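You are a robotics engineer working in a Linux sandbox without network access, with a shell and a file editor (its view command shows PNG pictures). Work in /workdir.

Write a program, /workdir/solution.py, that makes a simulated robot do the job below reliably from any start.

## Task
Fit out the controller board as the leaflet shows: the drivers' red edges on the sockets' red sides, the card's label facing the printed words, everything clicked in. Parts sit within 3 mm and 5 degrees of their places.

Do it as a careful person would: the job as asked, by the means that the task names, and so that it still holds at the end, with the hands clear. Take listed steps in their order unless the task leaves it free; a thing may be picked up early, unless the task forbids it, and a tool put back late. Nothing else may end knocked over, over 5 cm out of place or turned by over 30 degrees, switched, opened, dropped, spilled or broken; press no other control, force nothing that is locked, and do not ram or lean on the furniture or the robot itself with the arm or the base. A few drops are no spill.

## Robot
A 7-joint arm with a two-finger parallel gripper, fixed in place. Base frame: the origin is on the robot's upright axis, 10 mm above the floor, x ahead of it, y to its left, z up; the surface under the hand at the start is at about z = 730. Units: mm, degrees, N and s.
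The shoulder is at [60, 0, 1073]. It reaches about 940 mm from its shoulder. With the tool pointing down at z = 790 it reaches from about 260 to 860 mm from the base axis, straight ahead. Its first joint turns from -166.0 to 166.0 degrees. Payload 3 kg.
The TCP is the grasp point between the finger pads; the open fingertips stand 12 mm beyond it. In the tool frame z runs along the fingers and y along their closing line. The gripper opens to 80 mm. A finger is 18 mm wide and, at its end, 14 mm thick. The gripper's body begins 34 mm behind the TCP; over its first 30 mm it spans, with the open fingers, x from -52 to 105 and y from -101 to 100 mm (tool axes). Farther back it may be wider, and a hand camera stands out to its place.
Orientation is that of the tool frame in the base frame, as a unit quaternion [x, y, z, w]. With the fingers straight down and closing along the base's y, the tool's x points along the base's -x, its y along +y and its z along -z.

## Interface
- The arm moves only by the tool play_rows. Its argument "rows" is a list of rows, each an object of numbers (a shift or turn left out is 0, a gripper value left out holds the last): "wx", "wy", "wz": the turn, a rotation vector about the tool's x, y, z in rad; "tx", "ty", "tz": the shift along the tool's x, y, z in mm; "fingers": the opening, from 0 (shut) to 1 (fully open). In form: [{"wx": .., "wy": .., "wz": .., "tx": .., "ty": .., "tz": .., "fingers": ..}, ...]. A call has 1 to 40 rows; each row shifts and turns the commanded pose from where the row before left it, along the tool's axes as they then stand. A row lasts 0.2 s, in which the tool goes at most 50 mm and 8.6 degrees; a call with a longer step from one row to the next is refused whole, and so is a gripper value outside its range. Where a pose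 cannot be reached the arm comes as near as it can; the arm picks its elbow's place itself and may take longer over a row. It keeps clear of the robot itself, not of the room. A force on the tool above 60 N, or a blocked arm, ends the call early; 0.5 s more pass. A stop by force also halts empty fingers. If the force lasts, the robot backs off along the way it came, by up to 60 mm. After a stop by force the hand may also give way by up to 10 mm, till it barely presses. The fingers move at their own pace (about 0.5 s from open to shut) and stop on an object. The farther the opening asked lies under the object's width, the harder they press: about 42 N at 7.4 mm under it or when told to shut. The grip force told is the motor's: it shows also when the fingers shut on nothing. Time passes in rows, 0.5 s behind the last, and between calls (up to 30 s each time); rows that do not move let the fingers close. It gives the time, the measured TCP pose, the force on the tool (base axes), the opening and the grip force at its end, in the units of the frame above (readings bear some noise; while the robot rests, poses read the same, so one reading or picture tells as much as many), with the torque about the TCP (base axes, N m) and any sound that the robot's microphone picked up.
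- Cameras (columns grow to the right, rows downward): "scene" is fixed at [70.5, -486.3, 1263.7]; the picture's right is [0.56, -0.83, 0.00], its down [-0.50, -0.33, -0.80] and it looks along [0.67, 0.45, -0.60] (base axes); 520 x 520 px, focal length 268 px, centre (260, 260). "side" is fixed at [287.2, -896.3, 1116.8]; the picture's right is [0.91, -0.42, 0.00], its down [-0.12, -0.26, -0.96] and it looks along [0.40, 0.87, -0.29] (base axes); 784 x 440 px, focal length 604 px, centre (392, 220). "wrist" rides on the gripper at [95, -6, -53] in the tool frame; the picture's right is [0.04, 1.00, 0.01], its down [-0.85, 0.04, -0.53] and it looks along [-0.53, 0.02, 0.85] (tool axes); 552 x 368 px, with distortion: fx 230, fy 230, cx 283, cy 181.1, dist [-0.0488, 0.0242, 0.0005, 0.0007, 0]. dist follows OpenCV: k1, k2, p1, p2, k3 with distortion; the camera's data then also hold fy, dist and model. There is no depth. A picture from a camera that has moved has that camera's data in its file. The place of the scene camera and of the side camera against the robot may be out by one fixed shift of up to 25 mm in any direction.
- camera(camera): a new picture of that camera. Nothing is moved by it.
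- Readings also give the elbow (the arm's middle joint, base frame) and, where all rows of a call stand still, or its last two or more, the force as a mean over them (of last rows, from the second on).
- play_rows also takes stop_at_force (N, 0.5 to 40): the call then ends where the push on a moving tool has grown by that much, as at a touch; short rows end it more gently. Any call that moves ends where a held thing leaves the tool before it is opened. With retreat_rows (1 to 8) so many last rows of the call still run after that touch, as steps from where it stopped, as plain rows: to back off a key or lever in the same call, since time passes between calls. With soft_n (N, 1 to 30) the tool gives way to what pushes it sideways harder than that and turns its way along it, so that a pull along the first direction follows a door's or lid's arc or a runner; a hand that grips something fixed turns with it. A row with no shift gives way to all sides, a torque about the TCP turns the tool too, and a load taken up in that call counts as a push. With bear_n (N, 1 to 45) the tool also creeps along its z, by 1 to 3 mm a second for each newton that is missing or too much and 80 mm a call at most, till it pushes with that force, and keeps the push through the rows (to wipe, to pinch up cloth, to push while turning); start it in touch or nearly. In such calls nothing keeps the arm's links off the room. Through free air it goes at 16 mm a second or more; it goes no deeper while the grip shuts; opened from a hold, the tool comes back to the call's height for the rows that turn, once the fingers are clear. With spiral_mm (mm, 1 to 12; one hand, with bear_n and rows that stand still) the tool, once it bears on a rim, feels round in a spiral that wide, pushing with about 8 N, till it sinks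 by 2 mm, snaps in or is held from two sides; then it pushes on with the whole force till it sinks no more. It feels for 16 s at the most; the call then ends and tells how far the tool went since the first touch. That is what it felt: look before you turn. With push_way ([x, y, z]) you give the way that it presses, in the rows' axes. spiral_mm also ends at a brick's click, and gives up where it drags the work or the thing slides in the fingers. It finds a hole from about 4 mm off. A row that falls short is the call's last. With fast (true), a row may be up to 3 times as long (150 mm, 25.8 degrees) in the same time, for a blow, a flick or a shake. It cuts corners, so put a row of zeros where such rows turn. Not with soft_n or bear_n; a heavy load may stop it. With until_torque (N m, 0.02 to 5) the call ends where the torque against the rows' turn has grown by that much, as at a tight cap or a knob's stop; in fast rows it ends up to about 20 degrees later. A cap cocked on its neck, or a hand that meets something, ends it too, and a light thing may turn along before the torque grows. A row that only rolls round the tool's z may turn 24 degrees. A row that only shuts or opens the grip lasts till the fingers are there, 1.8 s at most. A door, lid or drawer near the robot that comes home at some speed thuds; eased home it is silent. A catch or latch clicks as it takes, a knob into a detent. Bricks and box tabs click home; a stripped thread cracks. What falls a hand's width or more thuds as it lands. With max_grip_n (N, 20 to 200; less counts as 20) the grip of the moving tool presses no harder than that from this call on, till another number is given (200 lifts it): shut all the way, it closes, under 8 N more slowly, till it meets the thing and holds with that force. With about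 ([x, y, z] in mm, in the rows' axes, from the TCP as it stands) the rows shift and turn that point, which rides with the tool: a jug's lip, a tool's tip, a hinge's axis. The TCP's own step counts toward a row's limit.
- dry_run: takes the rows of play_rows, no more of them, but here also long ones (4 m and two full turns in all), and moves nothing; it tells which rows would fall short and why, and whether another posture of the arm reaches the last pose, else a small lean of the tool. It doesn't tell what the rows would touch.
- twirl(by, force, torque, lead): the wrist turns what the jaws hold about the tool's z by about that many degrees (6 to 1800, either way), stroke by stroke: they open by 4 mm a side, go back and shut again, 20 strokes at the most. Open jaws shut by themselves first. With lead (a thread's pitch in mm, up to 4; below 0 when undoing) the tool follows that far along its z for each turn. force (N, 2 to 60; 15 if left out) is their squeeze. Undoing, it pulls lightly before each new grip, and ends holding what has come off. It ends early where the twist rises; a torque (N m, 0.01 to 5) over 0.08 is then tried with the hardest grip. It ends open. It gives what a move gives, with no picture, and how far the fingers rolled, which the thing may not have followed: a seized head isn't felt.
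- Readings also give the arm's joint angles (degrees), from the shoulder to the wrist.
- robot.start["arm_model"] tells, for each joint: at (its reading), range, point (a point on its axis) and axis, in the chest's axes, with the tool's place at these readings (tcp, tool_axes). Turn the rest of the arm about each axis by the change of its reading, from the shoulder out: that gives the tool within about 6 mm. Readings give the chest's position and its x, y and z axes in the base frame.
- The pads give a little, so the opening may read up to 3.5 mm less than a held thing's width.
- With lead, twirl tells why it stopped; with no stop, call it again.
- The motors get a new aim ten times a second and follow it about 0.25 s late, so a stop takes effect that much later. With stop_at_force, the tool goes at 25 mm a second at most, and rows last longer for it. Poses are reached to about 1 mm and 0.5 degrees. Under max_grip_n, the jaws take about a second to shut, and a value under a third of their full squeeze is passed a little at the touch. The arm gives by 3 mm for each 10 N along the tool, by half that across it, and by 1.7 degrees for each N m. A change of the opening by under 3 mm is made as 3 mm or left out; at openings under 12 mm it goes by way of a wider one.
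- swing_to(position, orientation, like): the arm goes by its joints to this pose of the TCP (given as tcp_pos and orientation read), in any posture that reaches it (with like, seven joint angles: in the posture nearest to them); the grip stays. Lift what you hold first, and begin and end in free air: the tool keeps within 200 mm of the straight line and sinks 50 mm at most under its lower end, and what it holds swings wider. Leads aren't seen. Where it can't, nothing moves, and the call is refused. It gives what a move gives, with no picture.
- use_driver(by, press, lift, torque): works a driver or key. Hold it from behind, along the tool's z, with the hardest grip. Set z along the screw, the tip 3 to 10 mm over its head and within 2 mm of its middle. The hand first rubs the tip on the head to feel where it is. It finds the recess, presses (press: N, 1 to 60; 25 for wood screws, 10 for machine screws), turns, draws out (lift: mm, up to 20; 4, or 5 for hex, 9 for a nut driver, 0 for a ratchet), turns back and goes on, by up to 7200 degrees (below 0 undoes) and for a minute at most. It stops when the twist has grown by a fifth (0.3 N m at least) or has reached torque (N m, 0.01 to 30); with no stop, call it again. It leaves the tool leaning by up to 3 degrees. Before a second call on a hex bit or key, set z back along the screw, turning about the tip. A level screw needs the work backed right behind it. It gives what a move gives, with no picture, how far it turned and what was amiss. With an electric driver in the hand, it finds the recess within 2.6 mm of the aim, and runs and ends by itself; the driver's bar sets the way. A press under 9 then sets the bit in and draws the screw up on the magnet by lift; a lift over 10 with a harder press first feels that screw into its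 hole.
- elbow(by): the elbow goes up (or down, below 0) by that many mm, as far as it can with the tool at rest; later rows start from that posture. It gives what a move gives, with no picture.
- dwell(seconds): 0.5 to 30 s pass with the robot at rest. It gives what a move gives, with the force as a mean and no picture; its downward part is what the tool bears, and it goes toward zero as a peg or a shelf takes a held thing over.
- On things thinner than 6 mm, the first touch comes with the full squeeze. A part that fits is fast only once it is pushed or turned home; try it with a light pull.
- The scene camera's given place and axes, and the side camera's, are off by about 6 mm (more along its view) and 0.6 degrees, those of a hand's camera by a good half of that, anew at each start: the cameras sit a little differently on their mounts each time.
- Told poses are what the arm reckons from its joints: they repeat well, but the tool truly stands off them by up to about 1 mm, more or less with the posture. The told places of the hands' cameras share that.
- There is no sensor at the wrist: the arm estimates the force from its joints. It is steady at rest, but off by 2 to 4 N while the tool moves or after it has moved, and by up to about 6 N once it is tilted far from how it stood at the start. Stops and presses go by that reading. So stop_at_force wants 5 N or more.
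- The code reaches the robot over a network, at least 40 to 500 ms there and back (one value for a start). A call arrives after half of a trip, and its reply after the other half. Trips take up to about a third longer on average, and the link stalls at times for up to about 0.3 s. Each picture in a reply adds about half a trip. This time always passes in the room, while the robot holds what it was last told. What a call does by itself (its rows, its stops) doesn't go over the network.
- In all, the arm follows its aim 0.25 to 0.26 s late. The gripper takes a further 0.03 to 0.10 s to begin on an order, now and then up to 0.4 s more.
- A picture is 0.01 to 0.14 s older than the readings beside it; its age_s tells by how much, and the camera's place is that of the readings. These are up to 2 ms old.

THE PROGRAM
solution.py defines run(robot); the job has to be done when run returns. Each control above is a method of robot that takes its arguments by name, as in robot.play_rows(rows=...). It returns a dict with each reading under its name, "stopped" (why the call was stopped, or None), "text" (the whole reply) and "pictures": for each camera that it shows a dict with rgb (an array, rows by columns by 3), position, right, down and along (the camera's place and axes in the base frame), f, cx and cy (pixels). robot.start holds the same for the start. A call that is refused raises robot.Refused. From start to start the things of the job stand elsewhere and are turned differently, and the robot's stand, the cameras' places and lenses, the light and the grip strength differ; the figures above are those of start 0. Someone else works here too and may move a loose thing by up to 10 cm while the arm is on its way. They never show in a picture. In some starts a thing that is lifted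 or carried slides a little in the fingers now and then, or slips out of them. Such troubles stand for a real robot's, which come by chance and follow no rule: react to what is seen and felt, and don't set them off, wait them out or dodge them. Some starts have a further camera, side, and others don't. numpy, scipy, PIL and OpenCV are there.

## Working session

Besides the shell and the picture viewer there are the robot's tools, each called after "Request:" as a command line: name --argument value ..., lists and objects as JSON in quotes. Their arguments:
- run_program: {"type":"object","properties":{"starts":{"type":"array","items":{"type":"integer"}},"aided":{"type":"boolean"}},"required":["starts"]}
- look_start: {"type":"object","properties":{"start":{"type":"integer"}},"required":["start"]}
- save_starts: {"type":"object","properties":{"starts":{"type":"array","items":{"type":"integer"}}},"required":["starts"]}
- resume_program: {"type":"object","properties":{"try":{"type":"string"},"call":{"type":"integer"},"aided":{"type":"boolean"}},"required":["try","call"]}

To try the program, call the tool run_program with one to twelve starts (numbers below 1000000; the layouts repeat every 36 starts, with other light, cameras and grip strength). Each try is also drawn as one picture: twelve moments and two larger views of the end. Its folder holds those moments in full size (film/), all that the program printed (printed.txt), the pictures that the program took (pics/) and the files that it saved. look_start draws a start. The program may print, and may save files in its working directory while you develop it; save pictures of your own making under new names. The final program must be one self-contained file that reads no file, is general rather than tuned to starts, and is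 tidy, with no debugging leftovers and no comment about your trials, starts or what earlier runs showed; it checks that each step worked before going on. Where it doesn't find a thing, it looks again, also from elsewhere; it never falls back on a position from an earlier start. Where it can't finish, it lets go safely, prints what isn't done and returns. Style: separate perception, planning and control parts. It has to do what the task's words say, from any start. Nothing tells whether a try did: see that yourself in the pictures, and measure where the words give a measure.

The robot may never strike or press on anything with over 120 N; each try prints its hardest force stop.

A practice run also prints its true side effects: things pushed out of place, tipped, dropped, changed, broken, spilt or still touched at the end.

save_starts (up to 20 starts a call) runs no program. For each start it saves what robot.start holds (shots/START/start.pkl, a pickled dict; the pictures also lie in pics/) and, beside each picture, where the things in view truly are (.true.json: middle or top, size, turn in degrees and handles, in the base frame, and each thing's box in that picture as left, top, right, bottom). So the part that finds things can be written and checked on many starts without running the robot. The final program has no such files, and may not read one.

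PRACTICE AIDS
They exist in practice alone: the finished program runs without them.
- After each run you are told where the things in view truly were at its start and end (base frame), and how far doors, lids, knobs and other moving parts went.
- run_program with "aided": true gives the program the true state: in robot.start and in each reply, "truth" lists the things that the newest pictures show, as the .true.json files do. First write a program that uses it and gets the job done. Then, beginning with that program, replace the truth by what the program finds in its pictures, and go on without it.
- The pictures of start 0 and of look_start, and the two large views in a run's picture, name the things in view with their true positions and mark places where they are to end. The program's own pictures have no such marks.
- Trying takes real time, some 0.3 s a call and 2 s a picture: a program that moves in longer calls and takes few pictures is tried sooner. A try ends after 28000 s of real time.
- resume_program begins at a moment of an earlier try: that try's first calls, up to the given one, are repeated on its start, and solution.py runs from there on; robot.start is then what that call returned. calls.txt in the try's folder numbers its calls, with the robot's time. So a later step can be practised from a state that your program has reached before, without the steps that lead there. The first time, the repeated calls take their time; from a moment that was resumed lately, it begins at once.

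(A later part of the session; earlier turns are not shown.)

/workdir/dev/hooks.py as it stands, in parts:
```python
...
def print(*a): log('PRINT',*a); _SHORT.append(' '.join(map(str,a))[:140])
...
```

```bash
cd /workdir && cat src/50_plan.py
```

```text
BODY = box_points([box((40, 200), (-45, -34)), box((62, 204), (-100, -45)), box((24, 60), (-75, -47), -40),
                   box((56, 30), (-80, -58), 48), box((20, 36), (-80, -50), 86), box((7, 36), (-85, -58), 99.5),
                   box((7, 36), (-90, -66), 106.5)], 7)
WRIST = np.array([(58 * np.cos(a), 58 * np.sin(a), z) for a in np.arange(0, 6.2, 0.35) for z in range(-260, -100, 25)])
HAND_OUTLINE = np.vstack([BODY[::3], WRIST, box_points([box((18, 110), (-34, 12))], 18)])


class Terrain:
    """The height of everything known, on a 1 mm grid in the kit's frame."""
    HALF = np.array([720, 540])

    def __init__(self, world, *but):
        self.frame = inverse(world.kit.pose)
        self.heights = np.full(2 * self.HALF[::-1] + 1, world.table - world.kit.pose[2, 3], np.float32)
        blocks = np.vstack([apply(self.frame @ thing.pose, corners(thing.shape.boxes)) for thing in world.known(*but)])
        for block in sorted(blocks, key=lambda points: points[:, 2].max()):
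            outline = cv2.convexHull(np.int32(np.rint(4 * (block[:, :2] + self.HALF))))
            cv2.fillConvexPoly(self.heights, outline, float(block[:, 2].max()), shift=2)
        self.widened = {0: self.heights}

    def sink(self, poses, points, margin):
        """For each pose, how far it must rise to get the points above everything within the margin."""
        if margin not in self.widened:
            brush = cv2.getStructuringElement(cv2.MORPH_ELLIPSE, (2 * margin + 1,) * 2)
            self.widened[margin] = cv2.dilate(self.heights, brush)
        T = np.float32(self.frame @ poses)
        q = T[..., :3, :3] @ np.float32(points).T + T[..., :3, 3:]
        x, y = (np.clip(q[..., k, :] + (half + 0.5), 0, 2 * half).astype(np.int32)
                for k, half in enumerate(self.HALF.tolist()))
        return (self.widened[margin][y, x] - q[..., 2, :]).max(-1)

    def flight(self, poses, load):
        """For each pose, how far it must rise to pass well over everything, also over parts not yet seen."""
        points = np.vstack([HAND_OUTLINE, load])
        T = self.frame @ poses
        lowest = (T[..., 2, :3] @ points.T).min(-1) + T[..., 2, 3]
        return np.maximum(self.sink(poses, points, 22) + 10, 42 - lowest)


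@functools.lru_cache(maxsize=64)
def pad_points(width, opening, margin):
    """The room that the fingers sweep between two openings."""
    shut, wide = finger_boxes(min(width + 2 * margin + 1.5, opening)), finger_boxes(opening)
    swept = np.stack([np.minimum(shut[:, 0], wide[:, 0]), np.maximum(shut[:, 1], wide[:, 1])], 1)
    points = box_points(swept, 2.5 + margin / 2)
    return points[box_distance(points + 0.5 * EZ, swept) > -0.1]


def grip_choices(part, scale):
    """Where the pads may close on a part: the axis, the block and a penalty."""
    boxes, whole = part.shape.boxes, np.array([part.shape.corners.min(0), part.shape.corners.max(0)])
    if part.kind == "driver":
        board, sink = scale * box((15.2, 20.3), (-2.5, 1.6)), scale * box((9, 14), (3, 14.5))
        return [(1, board, 0), (0, board, 0), (1, sink, 0.2), (0, sink, 0.2),
                (2, scale * box((9, 14), (-8.5, 14.5)), 0.55)]
    if part.kind == "fuse":
        body = scale * box((19, 4.6), (3, 12.3))
        return [(0, body, 0), (1, body, 0), (2, whole, 0.4)]
    if part.kind == "card":
        top = scale * box((24, 2.1), (16, 32))
        return [(0, top, 0.05), (1, top, 0), (2, whole, 0.1)]
    return [(0, boxes[0], 0), (1, boxes[0], 0)] + ([(2, whole, 0.3)] if part.kind == "plug" else [])


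def seating_hold(part, scale):
    """The part's pose in the tool frame while it is pushed home, and its width between the pads."""
    height, width = {"driver": (1.6 * scale + 13.6, 14), "fuse": (14, 5), "card": (20.5 * scale + 12, 2.1),
                     "plug": (15, 12.6), "fan": (13.8, 40)}[part.kind]
    return inverse(hand((0, 0, height), 180)), width * scale


def tilt_for(hold, face):
    """The hand's tilt that brings a face of the held part down, and by how much that face then still leans."""
    x, y, z = hold[:3, :3] @ face
    return np.degrees(np.arctan2(x, z)), np.degrees(np.arcsin(min(abs(y), 1)))


NO_LOAD = np.zeros((0, 3))
Grasp = collections.namedtuple("Grasp", "merit tool opening width hold bite skew", defaults=[0])
Place = collections.namedtuple("Place", "tool entry")
Leg = collections.namedtuple("Leg", "poses joints")  # without poses, a swing to the joint angles


class Router:
    """Works out ways for the hand and its load over a terrain."""

    def __init__(self, kinematics, terrain, load):
        self.kinematics, self.terrain, self.load = kinematics, terrain, load

    def rise(self, poses):
        return np.maximum(self.terrain.flight(poses, self.load), 0)

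    def lines(self, A, B, hub):
        """Chains of poses from A to B, straight or by way of a hub; the lowest first."""
        found = []
        drawn_in = [pose((turn(EZ, heading(hub) - heading(T[:3, 3])) @ T)[:3, :3], hub) for T in (A, B)]
        for vias in ([], drawn_in, [hand(hub, hand_yaw(T)) for T in drawn_in]):
            stops = [A, *vias, B]
            poses = np.array([A] + [T for pair in zip(stops, stops[1:]) for T in between(*pair, 35)])
            heights = poses[:, 2, 3] + self.rise(poses)
            poses[:, 2, 3] = np.minimum(np.maximum.accumulate(heights), np.maximum.accumulate(heights[::-1])[::-1])
            if self.kinematics.stretch(poses).max() < 0.995:
                found.append((heights.max() + 60 * len(vias), [A, poses[0], *poses, poses[-1], B]))
        return [stops for _, stops in sorted(found, key=lambda line: line[0])]

    def clear(self, joints):
        return joints is not None and self.terrain.sink(np.eye(4), self.kinematics.forearm(joints), 5) < 12

    def swings(self, start, end):
        """The legs by the joints from one posture to another, or None if hand or forearm would not stay clear."""
        if start is None or end is None:
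            return None
        postures = np.linspace(start, end, 16)
        poses = np.array([self.kinematics.forward(joints)[0] for joints in postures])
        if self.rise(poses).max() > 4 or not all(map(self.clear, postures)):
            return None
        return [Leg([], joints) for joints in np.linspace(start, end, 2 + int(np.abs(end - start).max() / 50))[1:]]

    def righting(self, joints, T):
        """The legs that set a drifted posture right at or above a pose, or None."""
        for lift in (0, 30, 80) if self.rise(T) < 1 else ():
            drifted, fresh = self.kinematics.follow(joints, raised(T, lift)), self.kinematics.posture(raised(T, lift))
            if drifted is None or fresh is None or np.abs(fresh - drifted).max() < 18:
                break
            swings = self.swings(drifted, fresh)
            if swings:
                return [Leg([raised(T, lift)], drifted), *swings]
        return None

    def by_rows(self, joints, stops, delay):
        """The legs along a chain of poses, short ones where the wrist is nearly straight, or None."""
        kinematics, legs, poses = self.kinematics, [], []
        for row, T in enumerate(T for pair in zip(stops, stops[1:]) for T in between(*pair)):
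            joints = kinematics.follow(joints, T)
            if not self.clear(joints):
                return None
            poses.append(T)
            strained = abs(joints[2]) > 38 or joints[5] < 10 or kinematics.room(joints) < 14
            righting = self.righting(joints, T) if strained and row >= delay else None
            if righting:
                legs += [Leg(poses + righting[0].poses, righting[0].joints), *righting[1:]]
                joints, poses = righting[-1].joints, [T]
            elif joints[5] < 20 and len(poses) > 4:
                legs, poses = [*legs, Leg(poses, joints)], [T]
        lower = kinematics.follow(joints, raised(stops[-1], -25))
        return [*legs, Leg(poses, joints)] if self.clear(lower) and kinematics.room(lower) > 6 else None

    def by_joints(self, joints, A, B, lift_a, lift_b):
        """The legs of a way up from A, by the joints to above B and down, or None."""
        over_a, over_b = raised(A, self.rise(A) + lift_a), raised(B, self.rise(B) + lift_b)
        start = self.kinematics.follow(joints, over_a) if gap(A, over_a)[0] > 1 else joints
        swings = self.swings(start, self.kinematics.posture(over_b))
        end = self.kinematics.follow(swings[-1].joints, B) if swings else None
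        return [Leg([over_a], start), *swings, Leg([over_b, B], end)] if self.clear(end) else None


class Planner:
    """Chooses views, grasps, places and routes that keep the hand clear and in reach."""
    SETTLES = {"driver": 15, "plug": 3, "fuse": 3, "card": 3, "fan": 12}
    TILTS = (-56, -52, -48, -42, -33, -24, -16, -8, 0, 8, 16, 26, 33, 37)

    def __init__(self, kinematics, world):
        self.kinematics, self.world = kinematics, world
        self.bench, self.failed = self.list_bench(), []

    def failures(self, tools):
        """For each tool pose, how many grasps like it have failed since the last one that worked."""
        count = np.zeros(tools.shape[:-2])
        for T in self.failed:
            alike = np.abs((tools * T)[..., :3, :3].sum(-2)).min(-1) > np.cos(np.radians(12))
            count += alike & (np.linalg.norm((tools - T)[..., :3, 3], axis=-1) < 20)
        return count

    def reaches(self, T, terrain=None):
        """Whether the arm reaches a pose with its forearm clear of the table, or of all the terrain."""
        joints = self.kinematics.posture(T)
        if joints is None:
            return False
        forearm = self.kinematics.forearm(joints)
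        return terrain.sink(np.eye(4), forearm, 5) < 0 if terrain else forearm[:, 2].min() > self.world.table

    def list_bench(self):
        """Spots on the table before the kit, each with a yaw at which the hand can tip both ways; the easiest first."""
        kit, places = self.world.kit.pose, []
        for x, y, side in itertools.product(range(-280, 281, 40), (-160, -200), (90, -90, 60, -60, 120, -120)):
            spot = apply(kit, (x, y, self.world.table - kit[2, 3]))
            yaw = heading(kit[:3, 1]) + side
            if all(self.reaches(hand(spot + 15 * EZ, yaw, tilt)) for tilt in (-55, 38)):
                strain = (max(520 - np.hypot(*spot[:2]), 0) / 35 + abs(abs(wrap(yaw - heading(spot))) - 90) / 30
                          + abs(x) / 300 + (side < 0) + (y > -200) / 2 + (abs(side) != 90))
                places.append((strain, spot, yaw))
        return [place[1:] for place in sorted(places, key=lambda place: place[0])]

    def route(self, joints, A, B, load=NO_LOAD, delay=0):
        """The legs of a way from A up, over everything and down to B, or None. The posture stays for delay rows."""
        router = Router(self.kinematics, Terrain(self.world), load)
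        hub = apply(self.world.kit.pose, (0, -90, 70))
        by_rows = (router.by_rows(joints, stops, delay) for stops in router.lines(A, B, hub))
        lifts = sorted(itertools.product((0, 40, 90, 150), repeat=2), key=sum)
        by_joints = (router.by_joints(joints, A, B, *pair) for pair in lifts)
        return next(filter(None, itertools.chain(by_rows, by_joints)), None)

    def viewpoints(self, point, yaw, size=0.0, load=NO_LOAD):
        """Pairs of tool poses that show a point from aslant and outside the hand's shadow, those near a yaw first."""
        terrain, options = Terrain(self.world), []
        leans = (0, 12, 24) if np.hypot(*point[:2]) > 800 else (0,)
        for change, lean in itertools.product(range(-165, 181, 15), leans):
            middle = shift(point) @ turn(np.cross(point, EZ), lean) @ hand((55 + size) * EZ, yaw + change)
            poses = np.array([middle @ shift(size - 62, side, 0) for side in (-48, 48)])
            poses = raised(poses, max(terrain.flight(poses, load).max(), 0))
            stretch = self.kinematics.stretch(poses)
            strain = 1500 * max(stretch.max() - 0.96, 0) + 500 * max(0.47 - stretch.min(), 0)
            options.append((poses[0, 2, 3] + 0.35 * abs(change) + 2 * lean + strain, poses))
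        for _, poses in sorted(options, key=lambda option: option[0]):
            if all(self.reaches(T, terrain) and self.reaches(raised(T, 25)) for T in poses):
                yield list(poses)

    def overlook(self, eye, bracket, yaw):
        """A tool pose with the camera at or near a point, looking down, or None."""
        terrain, front = Terrain(self.world), heading(self.world.kit.pose[:3, 1])
        yaws = sorted((front, front + 180), key=lambda option: abs(hand_yaw(hand(eye, option)) - yaw))
        yaws.append(heading(eye) + 175)
        for nearer, option in itertools.product((0, 40, 80, 120), yaws):
            T = eye_at(eye - nearer * unit(eye * [1, 1, 0]), option, -20, bracket)
            if terrain.flight(T, NO_LOAD) < 0 and self.reaches(raised(T, 15), terrain):
                return T
        return None

    def grasps(self, part, terrain, skew=0):
        """All ways to take a part as it lies, the best first. With a skew, the closing fingers turn it by that much."""
        found, cloud = [], box_points(part.shape.boxes, max(2, part.shape.radius / 12))
        for axis, block, penalty in grip_choices(part, self.world.scale):
            way, centre, width = part.pose[:3, axis], apply(part.pose, block.mean(0)), block[1, axis] - block[0, axis]
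            lean = 90 - angle(way, EZ)
            if abs(lean) > 42:
                continue
            roll, across = np.clip(lean, -14, 14) * (abs(lean) > 6), unit(np.cross(way, EZ))
            penalty += 0.012 * abs(lean - roll) + 0.008 * abs(roll) + 0.04 * np.sqrt(abs(skew))
            frame = shift(centre) @ turn(EZ, skew)
            gripped = frame @ turn(across, roll - lean) @ shift(-centre) @ part.pose
            hands = [hand((0, 0, 0), heading(way) + side, tilt) @ shift(0, 0, -5)
                     for side in (90, -90) for tilt in self.TILTS]
            tools = np.vstack([frame @ shift(slide * across) @ turn(across, roll) @ hands
                               for slide in range(-10, 11, 2)])
            faces, _, cell = list(face_grid(block, 0.9, False))[2 * axis]
            wider = cloud[np.abs(cloud[:, axis] - block[:, axis].mean()) > width / 2 + 0.8]
            enclosed = apply(part.pose, corners(block) if part.kind == "fan" else cloud)
            span = 2 * np.abs((enclosed - centre) @ gripped[:3, axis]).max()
            body = np.maximum(terrain.sink(tools, np.vstack([BODY, WRIST]), 5) + 1.5, 0)
            for margin, play, cramped in ((4, 13, 0), (2, 9, 0.1), (0, 5, 0.3)):
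                lifted = tools.copy()
                pads = terrain.sink(tools, pad_points(width, span + play, margin), margin) + 0.6
                lifted[:, 2, 3] += np.maximum(body, pads)
                into = np.linalg.inv(lifted) @ gripped
                bite = np.clip(pad_depth(into, faces) / 2.5, 0, 1).sum(1) / min(len(faces), 45 / cell)
                bite *= (pad_depth(into, wider) < -0.7).all(1) & (self.kinematics.stretch(lifted) < 0.985)
                off = np.linalg.norm((into @ np.r_[block.mean(0), 1])[:, :3] - 5 * EZ, axis=1)
                merit = (np.sqrt(np.minimum(bite, 1)) - 0.02 * off - 0.25 * (1 + lifted[:, 2, 2])
                         - penalty - cramped - 0.25 * self.failures(lifted))
                found += [Grasp(merit[i], lifted[i], span + play, width, into[i], bite[i], skew)
                          for i in np.flatnonzero(bite > 0.005)]
        return sorted(found, key=lambda grasp: -grasp.merit)

    def seating_grasp(self, part, at, seat, terrain):
        """The grasp from which an upright part goes straight into its seat, or None."""
        hold, width = seating_hold(part, self.world.scale)
        if angle(at[:3, 2], EZ) > 14:
            return None
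        for (margin, play), hand_way, part_way in itertools.product(((2, 11), (0, 6)), BOTH_WAYS, part.ways):
            tool = at @ part_way @ inverse(hold @ hand_way)
            if (self.fits(tool, width, width + play, margin, terrain) < 0 and self.failures(tool) < 3
                    and self.reaches(tool, terrain) and self.reaches(raised(tool, 70))
                    and self.reaches(self.world.home(seat) @ inverse(hold @ hand_way))):
                return Grasp(1, tool, width + play, width, hold @ hand_way, 1)
        return None

    def may_seat(self, part, grasp):
        """Whether a part still sits in the fingers well enough to be pushed home."""
        now, planned = inverse(grasp.hold), inverse(seating_hold(part, self.world.scale)[0])
        return gap(now, planned)[0] < 4.5 and angle(now[:3, 2], planned[:3, 2]) < 7

    @staticmethod
    def fits(tool, width, opening, margin, terrain):
        """How far the hand must rise from a pose to have room to open; below 0 it has."""
        return max(terrain.sink(tool, pad_points(width, opening, margin), margin) + 0.3,
                   terrain.sink(tool, np.vstack([BODY, WRIST]), 5) + 1.2)

    def on_bench(self, part, grasp, tilt, aligned, drop, terrain, places):
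        """The places on the bench at which the hand can let a part go with a tilt, dropping it by drop at most."""
        for spot, yaw in places:
            tool = hand((0, 0, 0), 0, tilt)
            tool = turn(EZ, yaw - aligned * heading((tool @ grasp.hold)[:3, 2])) @ tool
            held = apply(tool @ grasp.hold, part.shape.corners)
            tool = shift(*(spot - held.mean(0))[:2], spot[2] - held[:, 2].min() + 0.3) @ tool
            lift = max(self.fits(tool, grasp.width, grasp.width + 14, 2, terrain), 0)
            tipped = np.array([hand(spot + 18 * EZ, yaw, lean) for lean in (-52, 34)])
            room = part.kind == "fan" or terrain.sink(tipped, BODY, 5).max() < 0
            if (lift <= drop and room and terrain.sink(tool @ grasp.hold, part.shape.skin.points, 22) < 0
                    and self.reaches(tool, terrain)):
                yield Place(raised(tool, lift), 0)

    def stand_place(self, part, grasp, seat, terrain):
        """Where the held part can be left upright, ready for its seating grasp, or None."""
        upright, lean = tilt_for(grasp.hold, -EZ)
        settles = self.SETTLES[part.kind]
        if lean > settles or not -62 - settles < upright < 46 + settles:
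            return None
        if part.kind in ("fuse", "card"):
            free = [stand for stand in self.world.stands(part.kind)
                    if terrain.sink(raised(stand, 11), part.shape.skin.points, 0) < 0]
            tools = [stand @ way @ inverse(grasp.hold) for stand in free for way in BOTH_WAYS]
            lifts = [max(self.fits(tool, grasp.width, grasp.width + 10, 2, terrain), 0.5) for tool in tools]
            entry = self.world.scale * (6.4 if part.kind == "fuse" else 9.8)
            places = (Place(raised(tool, lift), entry - lift) for tool, lift in zip(tools, lifts)
                      if lift < 2 and self.reaches(tool, terrain) and self.reaches(raised(tool, 60)))
        else:
            tilts = [upright - np.sign(upright) * min(left, abs(upright)) for left in np.linspace(0, settles, 4)]
            drops = [max(floor_gap(part, grasp, tilt), 0.5) + 0.1 for tilt in tilts]
            places = self.on_bench(part, grasp, tilts[np.argmin(drops)], False, min(*drops, 3), terrain, self.bench)
        return next((place for place in places if self.seating_grasp(part, stood(place, grasp), seat, terrain)), None)

    def lay_place(self, part, grasp, terrain, sideways, places):
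        """Where the held part can be laid on the bench; sideways, it lies ready to be stood up. Or None."""
        faces = [face for face in part.shape.rests if abs(face[2]) < 0.35 or not sideways]
        tilt, lean = min((tilt_for(grasp.hold, face) for face in faces), key=lambda found: abs(found[0]) + 3 * found[1])
        left = abs(tilt - np.clip(tilt, -50, 33))
        if sideways and max(left, lean) > 20:
            return None
        aligned = abs((hand((0, 0, 0), 0, tilt) @ grasp.hold)[2, 2]) < 0.6
        drop = 3 if sideways else 12
        return next(self.on_bench(part, grasp, np.clip(tilt, -50, 33), aligned, drop, terrain, places), None)

    def plan(self, part, seat, *ignored):
        """The next grasp that brings a part nearer to its seat, and what it is for: seat, stand, lay or shift."""
        terrain = Terrain(self.world, part, *ignored)
        grasp = self.seating_grasp(part, part.pose, seat, terrain) if seat else None
        if grasp:
            return grasp, "seat"
        plans = []
        for skew in (0, 15, -15, 30, -30, 45, -45):
            plans += itertools.islice(self.uses(part, seat, terrain, skew), 1)
            if any(purpose == "stand" or grasp.merit > -0.1 for grasp, purpose in plans):
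                break
        return max(plans, key=lambda plan: plan[0].merit, default=(None, None))

    def uses(self, part, seat, terrain, skew):
        """Grasps in reach after which the part can be put down, each with its purpose; the most useful first."""
        grasps = self.grasps(part, terrain, skew)
        for purpose in ("clear",) if not seat else ("shift",) if skew else ("stand", "lay", "shift"):
            fit = [grasp for grasp in grasps if purpose != "stand" or self.may_stand(part, grasp)]
            if purpose == "lay":
                fit = [grasp for grasp in fit if grasp.merit > grasps[0].merit - 0.3 and part.kind != "fan"]
            for grasp in fit[:150]:
                if (self.reaches(grasp.tool, terrain) and self.reaches(raised(grasp.tool, 60))
                        and self.place(part, grasp, seat, purpose, terrain)):
                    yield grasp, purpose

    def may_stand(self, part, grasp):
        """Whether a grasp is sure enough to stand the part up, and the hand can tip that far."""
        upright, lean = tilt_for(grasp.hold, -EZ)
        settles = self.SETTLES[part.kind]
        if lean > settles or not (abs(upright) < 30 or part.resting and grasp.opening > grasp.width + 8):
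            return False
        if part.kind in ("fuse", "card"):
            return -56 < upright < 44 and (part.kind == "card" or grasp.bite > 0.05)
        tilt = upright - np.sign(upright) * min(settles, abs(upright))
        return floor_gap(part, grasp, tilt) < 0.5 and grasp.bite > 0.3

    def place(self, part, grasp, seat, purpose, terrain):
        if purpose == "stand":
            return self.stand_place(part, grasp, seat, terrain)
        places = self.bench
        if purpose == "clear":
            places = sorted(places, key=lambda place: -np.linalg.norm(place[0] - self.bench[0][0]))
        return self.lay_place(part, grasp, terrain, purpose == "lay", places)

    def hindrance(self, part, seat, *purposes):
        """A loose part that has to go before a grasp for one of the purposes can be had, or None."""
        def works(ignored):
            return self.plan(part, seat, *ignored)[1] in purposes

        in_the_way = sorted(self.world.loose(part),
                            key=lambda other: (other.kind != "card", -np.linalg.norm(other.middle - part.middle)))
        if not works(in_the_way):
            return None
        for other in list(in_the_way):
            if works(set(in_the_way) - {other}):
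                in_the_way.remove(other)
        return next((other for other in reversed(in_the_way) if self.plan(other, None)[0]), None)

    def shun(self, point):
        """Put the bench's places near a point last."""
        self.bench.sort(key=lambda place: np.linalg.norm(place[0] - point) < 70)

    def bare_spot(self):
        """A tool pose with the fingertips on a free part of the bench, or None."""
        terrain = Terrain(self.world)
        tools = (hand(spot + 12 * EZ, yaw) for spot, yaw in self.bench)
        return next((tool for tool in tools if terrain.sink(tool, HAND_OUTLINE, 22) < 1), None)


def pad_depth(into, points):
    """How far inside the pads' outline points lie, for many poses in the tool frame."""
    q = into[:, :3, :3] @ points.T + into[:, :3, 3:]
    return np.minimum(9 - np.abs(q[:, 0]), 8 - np.abs(q[:, 2] - 4))


def floor_gap(part, grasp, tilt):
    """How far above a level floor a held part still is when the tilted hand is as low as it may go."""
    up = np.array([-np.sin(np.radians(tilt)), 0, -np.cos(np.radians(tilt))])
    lowest = min((BODY @ up).min() - 1.2, (corners(box((18, 0), (-4, 12))) @ up).min() - 0.3)
    return (apply(grasp.hold, part.shape.corners) @ up).min() - lowest


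def from_floor(part, grasp):
    """Whether a part is so flat that the fingertips had better touch the floor beside it."""
    heights = apply(part.pose, part.shape.corners)[:, 2]
    tips, body = (apply(grasp.tool, points)[..., 2].min() for points in (corners(finger_boxes(grasp.opening)), BODY))
    return np.ptp(heights) < 7 and tips < heights.min() + 1.2 and body > tips + 3


def stood(place, grasp):
    """The pose of a part once it has settled upright."""
    T = place.tool @ grasp.hold
    return shift(T[:3, 3]) @ lay(-EZ, T)
```

```bash
cd /workdir && cat src/60_arm.py
```

```text
# ======================================================================================
# Control: the arm
# ======================================================================================

class Trouble(Exception):
    """A step did not go as planned."""


class Arm:
    """Plays rows and keeps track of the pose that the arm is aiming at."""

    def __init__(self, robot):
        self.robot = robot
        self.mount, self.clicked = np.eye(4), False
        self.note(robot.start)
        self.aim = self.tool

    def note(self, reply):
        self.tool = pose(Rotation.from_quat(reply["orientation"]).as_matrix(), reply["tcp_pos"])
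        self.force, self.joints = np.array(reply["wrist_force"]), np.array(reply["joint angles"])
        self.width, self.stopped, self.text = reply["width"], reply.get("stopped"), reply.get("text", "")
        for line in self.text.splitlines():
            for sound in re.findall("snap|click|pop", line) if line.startswith("heard") else ():
                self.clicked = sound != "pop"

    def play(self, poses, opening=None, **options):
        """Go through the poses, a row each. Tells whether the arm got through them unstopped."""
        steps = [inverse(A) @ B for A, B in zip([self.aim, *poses], poses)]
        rows = [dict(zip(("tx", "ty", "tz", "wx", "wy", "wz"), map(float, (*D[:3, 3], *rotvec(D))))) for D in steps]
        if opening is not None:
            rows[0]["fingers"] = float(np.clip(opening / 80, 0, 1))
        for first in range(0, len(rows), 40):
            self.note(self.robot.play_rows(rows=rows[first:first + 40], **options))
            self.aim = poses[first:first + 40][-1]
            if self.stopped or "out of reach" in self.text and np.greater(gap(self.aim, self.tool), 2).any():
                self.aim = self.tool
                if "left the tool" in self.text:
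                    raise Trouble("the part slipped out")
                return False
        return True

    def through(self, *goals, step=40.0):
        poses = [self.aim]
        for goal in goals:
            poses += between(poses[-1], goal, step)
        return poses[1:]

    def move(self, *goals, step=40.0, opening=None):
        """Move through free air; the measured pose then corrects the belief about the aim."""
        if not self.play(self.through(*goals, step=step), opening):
            raise Trouble(self.stopped or "a pose was out of reach")
        off = inverse(self.aim) @ self.tool
        distance, degrees = gap(self.aim, self.tool)
        self.aim = self.aim @ twist((0.5 if distance < 2 and degrees < 1 else 1) * np.r_[off[:3, 3], rotvec(off)])

    def swing(self, goal, joints):
        """Go by the joints to a pose, in a given posture. If that is refused, rise a little instead."""
        try:
            self.note(self.robot.swing_to(position=goal[:3, 3].tolist(), like=joints.tolist(),
                                          orientation=Rotation.from_matrix(goal[:3, :3]).as_quat().tolist()))
        except self.robot.Refused:
            self.back_off()
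            return False
        self.aim = self.tool if self.stopped else goal
        if self.stopped:
            raise Trouble(self.stopped)
        return True

    def settle(self, goal):
        """Go to a pose close by and work off what is left of the error."""
        for _ in range(3):
            self.move(goal, step=10)
            if gap(self.tool, goal)[0] < 0.3:
                break

    def above(self, goal):
        return self.tool[2, 3] - goal[2, 3]

    def lower(self, goal, step, force):
        """Go to a pose, or till something is touched. Gives how far above the pose the tool then is."""
        self.play(self.through(goal, step=step), stop_at_force=force)
        return self.above(goal)

    def creep(self, goal):
        """Go the last bit down to a pose without leaning on what is met. Gives how far above it the tool then is."""
        for T in self.through(goal, step=3.1):
            if not self.play(self.through(T, step=1.1)) or self.above(T) > 1.3:
                self.ease()
                break
        return self.above(goal)

    def press(self, rest, force, lowest):
        """Press down, giving way sideways, up to a force or a lowest height. After a click, a light push ends it."""
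        for _ in range(30):
            push = self.force - rest
            if push[2] > (min(force, 15) if self.clicked else force) or self.tool[2, 3] < lowest:
                break
            give = np.clip(0.012 * push[2], 0.03, 0.13) * push[:2]
            if not self.play(self.through(shift(*give, -1.8) @ self.aim, step=0.6)):
                break

    def touch(self, goal):
        """Go down toward a pose till the tool bears lightly on something. Gives how far above the pose it then is."""
        rest = self.force
        self.lower(goal, 0.9, 6)
        self.press(rest, 5, goal[2, 3] - 1)
        return self.above(goal)

    def ease(self):
        """Stop pressing."""
        self.play(self.through(self.tool, step=6))

    def back_off(self):
        with contextlib.suppress(Trouble):
            self.move(raised(self.aim, 20), step=10)

    def grip(self, opening, **options):
        self.play([self.aim], opening, **options)

    def look(self):
        return View(self.robot.camera(camera="wrist")["pictures"]["wrist"], self.tool, self.width, self.mount)
```

```bash
cd /workdir && cat > /tmp/m.py <<'E'
import glob,re,cv2,numpy as np,sys
d='runs/038_start496'
cams=[(int(l.split()[0]),float(l.split()[1])) for l in open(d+'/calls.txt') if 'camera' in l]
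pics=sorted([int(re.findall(r'(\d+)_wrist',f)[0]) for f in glob.glob(d+'/pics/*_wrist.png')])[1:]
print(len(cams),len(pics))
m={c:p for (c,t),p in zip(cams,pics)}
ims=[]
for c in [420,422,434,444,446,455,457,578,580]:
    im=cv2.imread(f'{d}/pics/{m[c]:03d}_wrist.png'); cv2.putText(im,f'call {c} pic {m[c]}',(5,18),0,0.6,(255,255,255),2); ims.append(im)
cv2.imwrite('/tmp/o.png',np.vstack([np.hstack(ims[i:i+3]) for i in range(0,9,3)]))
E
python3 /tmp/m.py
```

```text
204 204
```

View /tmp/o.png

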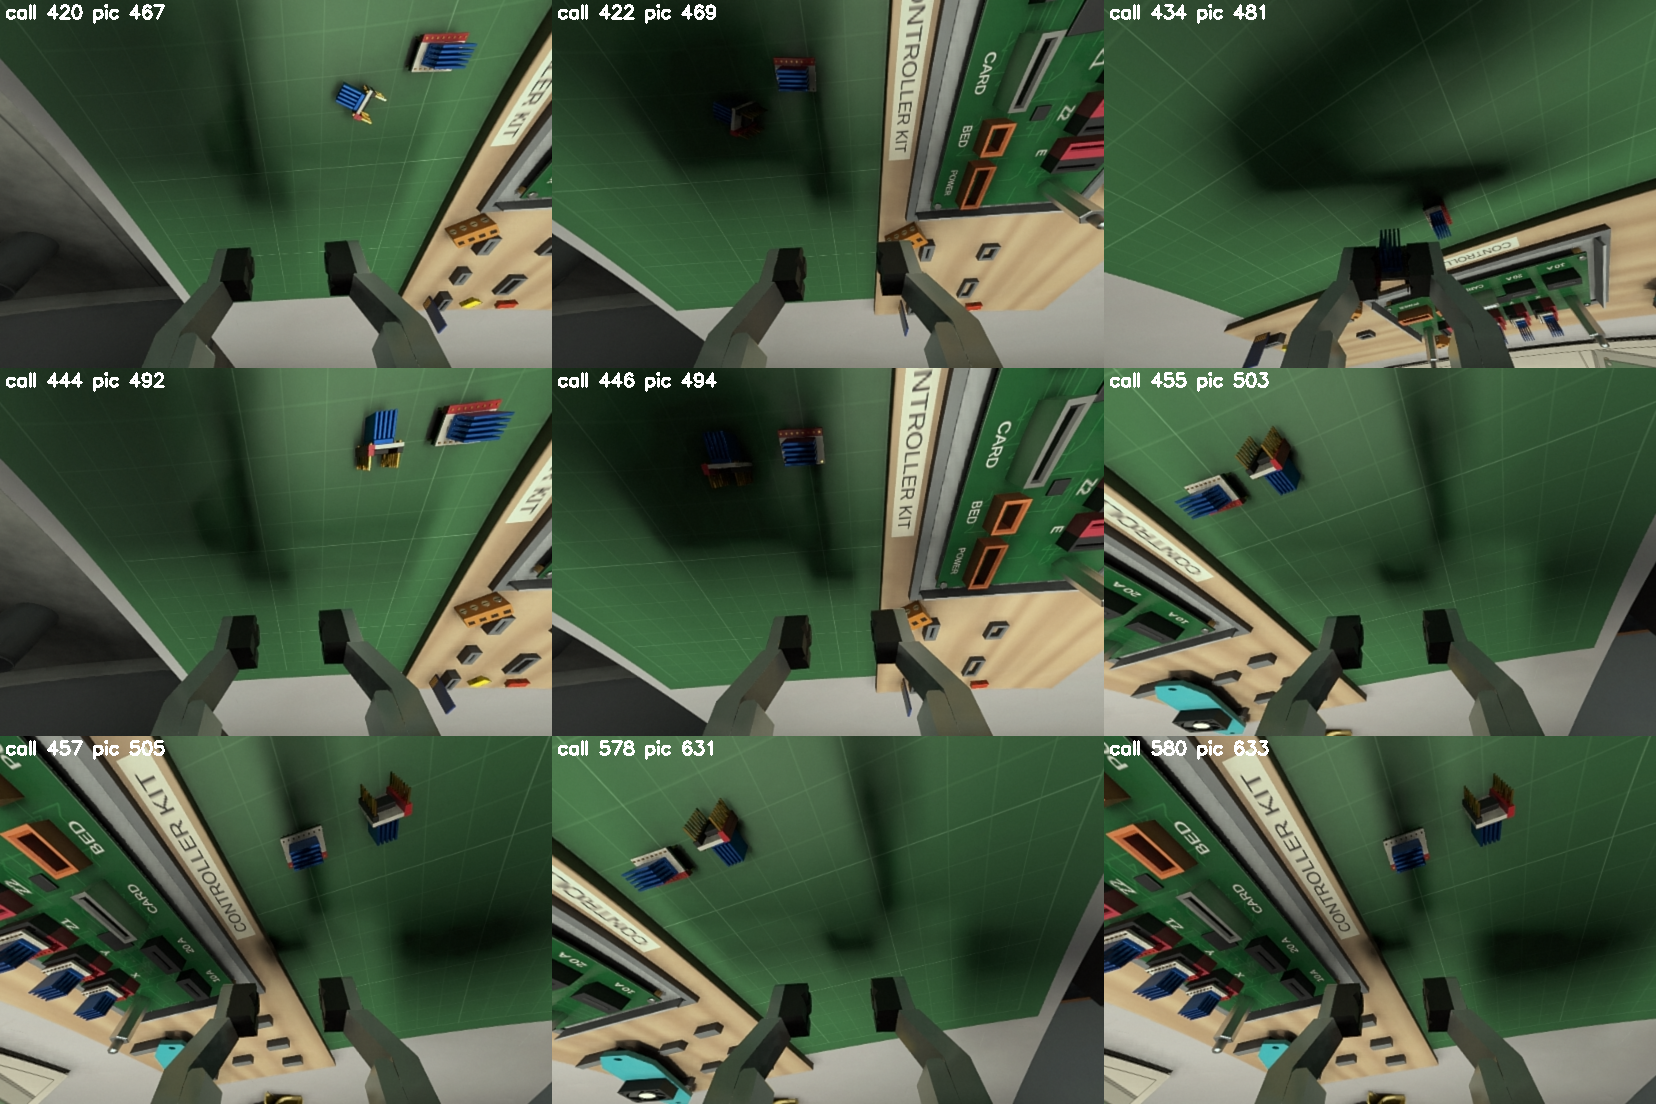

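```bash
cd /workdir && cat > solution.py <<'E'
def run(robot):
    print(robot.start["text"])
    for c in ("scene", "side", "wrist"):
        try:
            robot.camera(camera=c)
        except robot.Refused as e:
            print(c, e)
    print(robot.dwell(seconds=0.5)["text"])
E
```

```text
(no output)
```

Request:
resume_program --try "038_start496" --call 451

```text
start 496: the program ran to its end; ended at 700 s after 4 calls; force stops 0; side effects: controller driver1 is still touched; picture: runs/039_start496/film.png
truly, at the start (base frame, mm): stepper driver middle [390.0, 476.0, 751.0], turned 156.0 degrees; stepper driver middle [437.0, 527.0, 751.0], turned -35.0 degrees; stepper driver middle [374.0, 374.0, 743.0], turned -92.0 degrees; stepper driver middle [595.0, 512.0, 747.0], turned -160.0 degrees; stepper driver middle [564.0, 573.0, 747.0], turned 113.0 degrees; red fuse middle [819.0, 129.0, 747.0], turned -128.0 degrees; yellow fuse middle [788.0, 107.0, 747.0], turned -77.0 degrees; memory card middle [745.0, 76.0, 760.0], turned 133.0 degrees; two-way terminal plug middle [718.0, 299.0, 751.0], turned -17.0 degrees; four-way terminal plug middle [648.0, 167.0, 751.0], turned -102.0 degrees; fan bracket middle [519.0, 503.0, 761.0], turned 111.0 degrees; yellow towel middle [324.0, 713.0, 761.0], its own corners [[278.0, 807.0, 744.0], [260.0, 679.0, 737.0], [388.0, 607.0, 739.0], [328.0, 782.0, 751.0]], 20% lying open
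truly, at the end (base frame, mm): stepper driver middle [608.0, 334.0, 767.0], turned -47.0 degrees; stepper driver middle [513.0, 220.0, 747.0], turned -49.0 degrees; stepper driver middle [592.0, 351.0, 767.0], turned -47.0 degrees; stepper driver middle [624.0, 317.0, 767.0], turned -47.0 degrees; stepper driver middle [488.0, 193.0, 745.0], turned 43.0 degrees; red fuse middle [820.0, 130.0, 747.0], turned -128.0 degrees; yellow fuse middle [789.0, 108.0, 747.0], turned -77.0 degrees; memory card middle [746.0, 77.0, 760.0], turned 133.0 degrees; two-way terminal plug middle [719.0, 300.0, 751.0], turned -17.0 degrees; four-way terminal plug middle [649.0, 168.0, 751.0], turned -102.0 degrees; fan bracket middle [521.0, 504.0, 761.0], turned 111.0 degrees; controller board middle [607.0, 301.0, 767.0], turned -47.0 degrees; controller kit board middle [624.0, 317.0, 745.0], turned -47.0 degrees
t: 698.9
tcp_pos: [485.8, 194.9, 759.0]
orientation: [0.81, -0.352, 0.431, 0.183]
wrist_force: [0.9, -3.9, 2.5]
wrist_torque: [-0.12, -0.02, -0.18]
width: 28.9
gripper_force: 0.0
joint angles: [46.6, 32.8, -6.8, 132.8, -81.5, 53.0, -17.7]
elbow: [232.2, 167.9, 1294.0]
joints allow a turn about the tool's z of: [140.0, -190.0]
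chest position: [-0.1, -0.1, 1073.0]
chest axes: [[1.0, 0.0, 0.0001], [0.0, 1.0, 0.0001], [-0.0001, -0.0001, 1.0]]
t: 700.2
tcp_pos: [485.9, 195.0, 759.0]
orientation: [0.81, -0.353, 0.431, 0.184]
wrist_force: [1.1, -3.6, 2.4]
mean force: [1.15, -3.68, 2.45]
wrist_torque: [-0.12, -0.02, -0.17]
width: 28.9
gripper_force: 0.1
joint angles: [46.6, 32.8, -6.8, 132.8, -81.5, 53.0, -17.7]
elbow: [232.2, 167.9, 1294.0]
chest position: [-0.1, -0.1, 1073.0]
chest axes: [[1.0, 0.0, 0.0001], [0.0, 1.0, 0.0001], [-0.0001, -0.0001, 1.0]]
```

```bash
cd /workdir && cat src/*.py > solution.py && ls runs/039_start496/pics && python3 - <<'E'
import cv2,glob,numpy as np
fs=sorted(glob.glob('/workdir/runs/039_start496/pics/*.png'))[-3:]
ims=[cv2.imread(f) for f in fs]; print(fs)
ims=[cv2.resize(i,(int(i.shape[1]*600/i.shape[0]),600),interpolation=cv2.INTER_CUBIC) for i in ims]
cv2.imwrite('/tmp/o.png',np.hstack(ims))
E
grep -n "def finger_boxes" -A14 src/*.py; grep -n "def known" -B2 -A12 src/35_world.py; cat dev/hooks.py
```

```text
501_scene.json
501_scene.png
502_side.json
502_side.png
503_wrist.json
503_wrist.png
['/workdir/runs/039_start496/pics/501_scene.png', '/workdir/runs/039_start496/pics/502_side.png', '/workdir/runs/039_start496/pics/503_wrist.png']
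src/20_views.py:7:def finger_boxes(opening):
src/20_views.py-8-    """The two fingers in the tool frame."""
src/20_views.py-9-    steps = (((-4, 12), 0, 14.5), ((-10, -4), 6, 20), ((-16, -10), 9, 24), ((-34, -16), 10, 27))
src/20_views.py-10-    return np.array([box((18, far - near), z, 0, side * (opening + near + far) / 2)
src/20_views.py-11-                     for side in (-1, 1) for z, near, far in steps])
src/20_views.py-12-
src/20_views.py-13-
src/20_views.py-14-@functools.lru_cache(maxsize=8)
src/20_views.py-15-def pixel_rays(columns, rows, fx, fy, cx, cy, *dist):
src/20_views.py-16-    """Each pixel's line of sight in the camera's frame."""
src/20_views.py-17-    flat = np.float32(np.stack(np.meshgrid((np.arange(columns) - cx) / fx, (np.arange(rows) - cy) / fy), -1))
src/20_views.py-18-    if any(dist):
src/20_views.py-19-        flat = cv2.undistortPoints(flat.reshape(-1, 1, 2), np.eye(3), np.array(dist)).reshape(flat.shape)
src/20_views.py-20-    return np.dstack([flat, np.ones_like(flat[..., 0])])
src/20_views.py-21-
52-            seat.home = seat.home @ turn(EZ, 90 + 90 * red_side(views, self, seat))
53-
54:    def known(self, *but):
55-        things = (self.kit, self.board, self.leaflet, self.heaps, *self.parts)
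56-        return [thing for thing in things if thing and thing.pose is not None and thing not in but]
57-
58-    def loose(self, *but):
59-        return [part for part in self.parts if part.pose is not None and not part.seated and part not in but]
60-
61-    def levels(self, part):
62-        """Heights at which a part's foot may rest: on the table, on the wood, in or on its holder."""
63-        return [self.table + self.scale * z for z in (0, 9, *{"fan": [18.7], "fuse": [10.5]}.get(part.kind, []))]
64-
65-    def stands(self, kind):
66-        """Poses of a part in the kit's holders for its kind."""


# ---------------- development hooks
import pickle,time,traceback
np.set_printoptions(precision=1,suppress=True,linewidth=200)
_LOG=open('log.txt','w'); _D=dict(views=[],events=[]); _J=[None]; _T=[0.0]; _TRUTH={}; _N=[0]; _print=print; _SHORT=[]
def log(*a): _print(f'[{_N[0]} {_T[0]:.0f}s]',*a,file=_LOG,flush=True)
def print(*a): log('PRINT',*a); _SHORT.append(' '.join(map(str,a))[:140])
def _tilt(T): return np.degrees(np.arctan2(-T[2,0],-T[2,2]))
def _loc(p): return apply(inverse(_J[0].world.kit.pose),p)
def _name(p): return p.kind+('' if p.kind in('driver','card','fan') else p.colour[0] if p.kind=='fuse' else '4' if p.shape.radius>17 else '2')
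def _true(part,T):
    m=apply(T,part.shape.middle); L=[t for t in _TRUTH.get('now',[]) if {'fan':'bracket'}.get(part.kind,part.kind) in t['name']]
    if not L: return ''
    t=min(L,key=lambda t:np.linalg.norm(m-t['centre'])); return f"TRUE off {m-t['centre']} tilt {t.get('tilt')}"
def _state():
    w=_J[0].world
    return dict(kit=w.kit.pose,board=w.board.pose,leaflet=w.leaflet.pose,heaps=w.heaps and w.heaps.shape and (w.heaps.shape.boxes,w.heaps.pose),parts=[(p.pose,p.resting,p.seated) for p in w.parts],seats=[s.part and w.parts.index(s.part) for s in w.seats])
def _wrap(cls,name):
    old=getattr(cls,name) if cls else globals()[name]
    def deco(f):
        new=lambda *a,**k:f(old,*a,**k)
        setattr(cls,name,new) if cls else globals().__setitem__(name,new)
    return deco
class _R:
    def __init__(s,r): s.r=r; s.start=r.start; s.Refused=r.Refused
    def __getattr__(s,n):
        def call(**k):
            o=getattr(s.r,n)(**k); _N[0]+=1
            if n=='camera':
                if o.get('truth') is not None: _TRUTH['now']=o['truth']
                _TRUTH['pic']=o['pictures']['wrist']
            else:
                _T[0]=o['t']; ex=[l[:120] for l in o['text'].split('\n') if l.startswith(('heard','stopped')) or 'reach' in l or 'leant' in l or 'slid' in l or 'left' in l]
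                if ex: log('   ',n,ex,'F',o['wrist_force'],'w',o['width'],'q',np.int32(o['joint angles']))
            if _N[0]>1500 or sum('again' in x for x in _SHORT)>9: raise _Abort()
            return o
        return call
@_wrap(Arm,'look')
def _(old,s):
    v=old(s); v.i=len(_D['views']); p=dict(_TRUTH['pic']); p['rgb']=cv2.imencode('.png',p['rgb'])[1]
    _D['views'].append(dict(picture=p,tool=s.tool,width=s.width,truth=_TRUTH.get('now'),call=_N[0])); return v
def _sig(f,S,what):
    log(' ',what,_name(f.part),'ev',len(_D['events']),'v',[v.i for v in f.views],'at',_loc(apply(S.pose,f.shape.middle)),'tilt %.0f m %.2f c %.2f p %.2f e %.2f'%(angle(S.pose[:3,2],EZ),S.merit,S.colour,S.pattern,S.edges),'rest' if S.resting else 'free',_true(f.part,S.pose))
    _D['events'].append(dict(what=what,part=f.world.parts.index(f.part),views=[v.i for v in f.views],point=f.point,pose=S.pose,merit=S.merit,state=_state()))
@_wrap(Finder,'search')
def _(old,f): S=old(f); _sig(f,S,'search'); return S
@_wrap(Finder,'refine')
def _(old,f,T,r,area=None,**k):
    S=old(f,T,r,area,**k)
    if area is None: _sig(f,S,'refine'); log('     off',(inverse(T)@S.pose)[:3,3],'%.1f'%gap(T,S.pose)[1])
    return S
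def _flip(views,world,part,hold):
    if len(part.ways)>1: return ''
    v=views[-1]; T=v.tool@hold; s=PoseScore([v],world,world.known(part),part.shape,apply(T,part.shape.middle)); a=s.at(T)[1]
    return 'flip %.2f %.2f'%((s.at(T)[0]-s.at(T@HALF_TURN)[0])/a,s.pattern(T)-s.pattern(T@HALF_TURN))
@_wrap(None,'find_hold')
def _(old,views,world,part,hold):
    S=old(views,world,part,hold)
    log('  hold',_name(part),'ev',len(_D['events']),'v',[v.i for v in views],'SLID' if S is not hold else '',(S-hold)[:3,3],_true(part,views[-1].tool@hold),_flip(views,world,part,S))
    _D['events'].append(dict(what='hold',part=world.parts.index(part),views=[v.i for v in views],hold=hold,pose=S,state=_state())); return S
@_wrap(World,'follow')
def _(old,w,views,point):
    T=w.kit.pose; r=old(w,views,point); D=w.kit.pose@inverse(T); log('  follow',[v.i for v in views],r,(apply(D,point)-point)[:2],'%.2f'%heading(D[:3,0])); return r
@_wrap(None,'find_slide')
def _(old,views,things,point,leeway,*a):
    r=old(views,things,point,leeway,*a)
    if leeway<4: log('   board score %.3f'%r[1])
    return r
class _Abort(BaseException): pass
@_wrap(Planner,'plan')
def _(old,p,part,seat,*a,**k):
    t=time.time(); g,why=old(p,part,seat,*a,**k)
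    log('  plan',_name(part),'ev',len(_D['events']),why,g and 'tilt %.0f yaw %.0f m %.2f bite %.2f w %.1f open %.1f'%(_tilt(g.tool),hand_yaw(g.tool),g.merit,g.bite,g.width,g.opening),'%.1fs'%(time.time()-t))
    _D['events'].append(dict(what='plan',part=p.world.parts.index(part),seat=seat and p.world.seats.index(seat),state=_state())); return g,why
@_wrap(Arm,'lower')
def _(old,a,goal,step,force):
    r=old(a,goal,step,force)
    if step<2 or a.stopped: log('    lower %.1f'%r,'xy',(a.tool-goal)[:2,3],'tilt %.0f'%_tilt(goal),'F',a.force)
    return r
@_wrap(Arm,'creep')
def _(old,a,goal):
    r=old(a,goal); log('    creep %.1f'%r,'xy',(a.tool-goal)[:2,3],'tilt %.0f'%_tilt(goal),'F',a.force); return r
@_wrap(Arm,'press')
def _(old,a,rest,force,lowest):
    r=old(a,rest,force,lowest); log('    press',force,a.clicked,'h %.1f'%(a.tool[2,3]-lowest-{5:2,48:3}.get(force,2.5)),'F',a.force-rest); return r
@_wrap(Arm,'grip')
def _(old,a,w,**k): old(a,w,**k); w or log('    grip',a.width)
@_wrap(Job,'go')
def _(old,j,leg,o):
    r=old(j,leg,o); q=j.arm.joints; fz=j.kinematics.forearm(q)[:,2].min()-j.world.table
    _D.setdefault('legs',[]).append((len(leg.poses),q,leg.joints,fz,_N[0]))
    if not r or fz<25: log('    LEG',len(leg.poses),r,np.int32(q),np.int32(leg.joints),'fore %.0f'%fz)
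    return r
@_wrap(Arm,'swing')
def _(old,a,*x):
    r=old(a,*x); r or log('    REFUSED swing'); return r
@_wrap(Job,'fit')
def _(old,j,seat): log('FIT',seat.name); return old(j,seat)
@_wrap(Job,'search')
def _(old,j,*a): log('SEARCH',[_name(p) for p in j.world.parts if p.pose is None]); a or _SHORT.append('search'); return old(j,*a)
@_wrap(Job,'__init__')
def _(old,j,r): _J[0]=j; old(j,r)
@_wrap(None,'run')
def _(old,robot):
    t=time.time(); c=time.process_time()
    try: old(_R(robot))
    except _Abort: _SHORT.append('ABORT')
    except Exception: log(traceback.format_exc()); _SHORT.append(traceback.format_exc()[-400:])
    j=_J[0]; w=j.world
    _D.update(mount=j.arm.mount,start={k:v for k,v in robot.start.items() if k!='pictures'},scale=w and w.scale,table=w and w.table,palette=w and vars(w.palette))
    pickle.dump(_D,open('data.pkl','wb'))
    _print(' | '.join(_SHORT).replace('; trying again.','').replace('; the commanded pose is now the measured one','').replace('the ','')[-400:],f'[sim {_T[0]:.0f}s real {time.time()-t:.0f}s cpu {time.process_time()-c:.0f}s calls {_N[0]} pics {len(_D["views"])} rss {__import__("resource").getrusage(0).ru_maxrss//1024}]')
```

View /tmp/o.png

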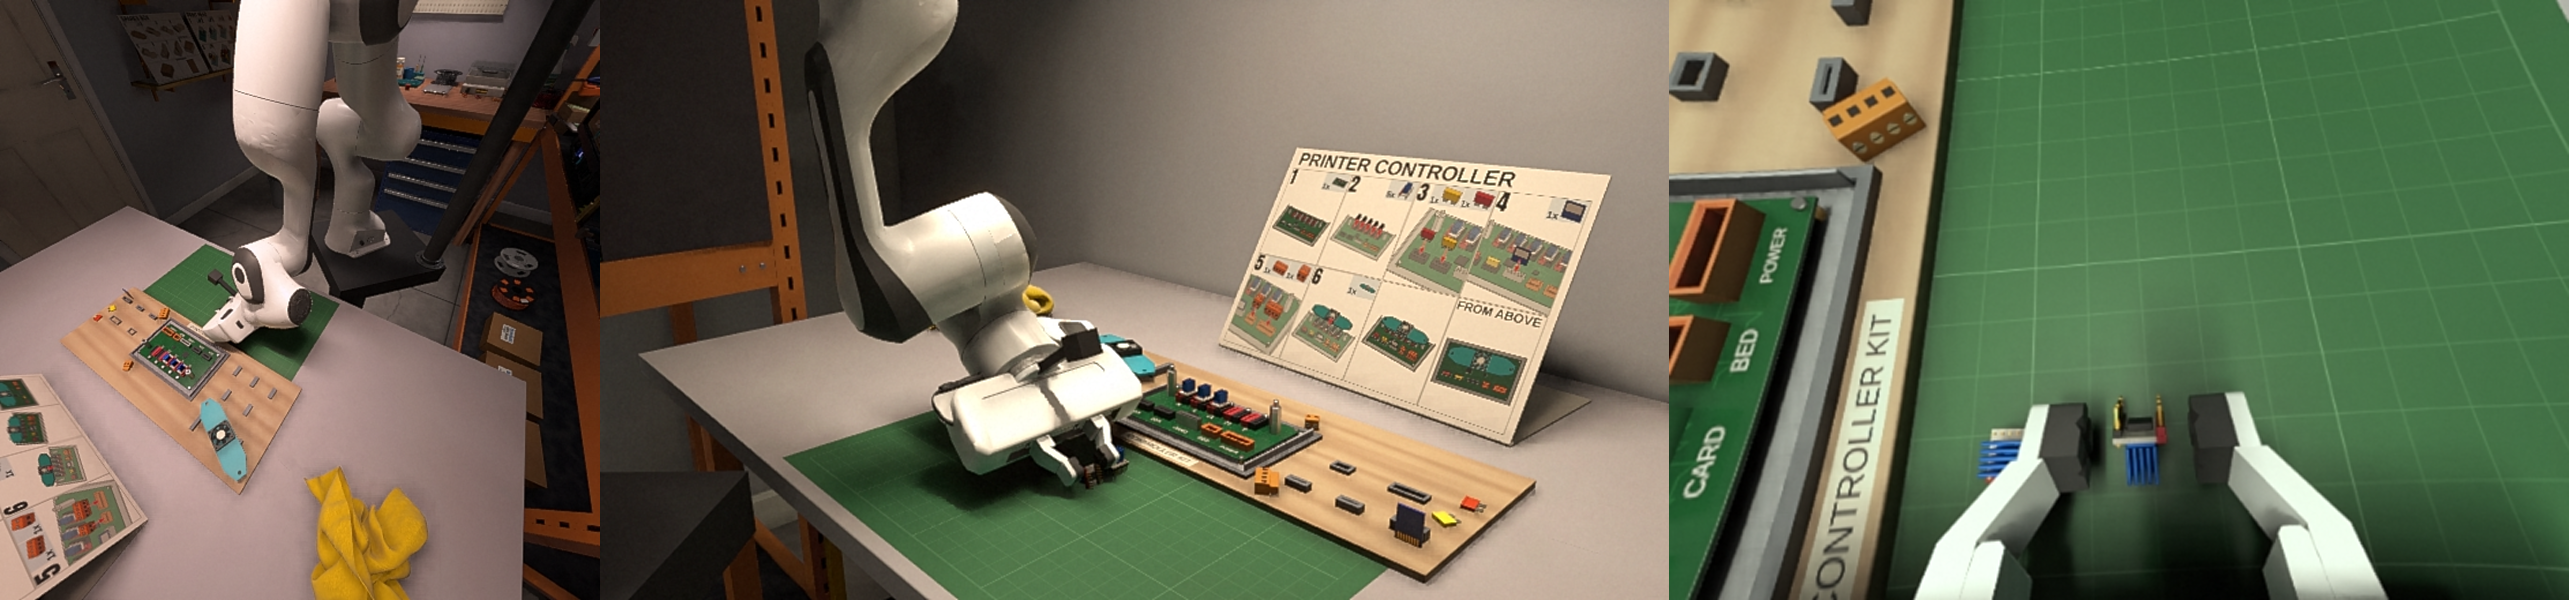

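```bash
cd /workdir && cat > /tmp/m.py <<'E'
import glob,re,cv2,numpy as np,sys
d='runs/'+sys.argv[1]; a,b=int(sys.argv[2]),int(sys.argv[3]); n=int(sys.argv[4]); k=float(sys.argv[5])
cams=[(int(l.split()[0]),float(l.split()[1])) for l in open(d+'/calls.txt') if 'camera' in l]
pics=sorted([int(re.findall(r'(\d+)_wrist',f)[0]) for f in glob.glob(d+'/pics/*_wrist.png')])[1:]
m={c:p for (c,t),p in zip(cams,pics)}
ims=[]
for c in m:
    if a<=c<=b:
        im=cv2.resize(cv2.imread(f'{d}/pics/{m[c]:03d}_wrist.png'),None,fx=k,fy=k,interpolation=cv2.INTER_AREA); cv2.putText(im,f'{c}',(5,18),0,0.6,(255,0,255),2); ims.append(im)
ims+=[ims[0]*0]*(-len(ims)%n)
cv2.imwrite('/tmp/o.png',np.vstack([np.hstack(ims[i:i+n]) for i in range(0,len(ims),n)]))
E
python3 /tmp/m.py 038_start496 308 416 5 0.62
```

```text
(no output)
```

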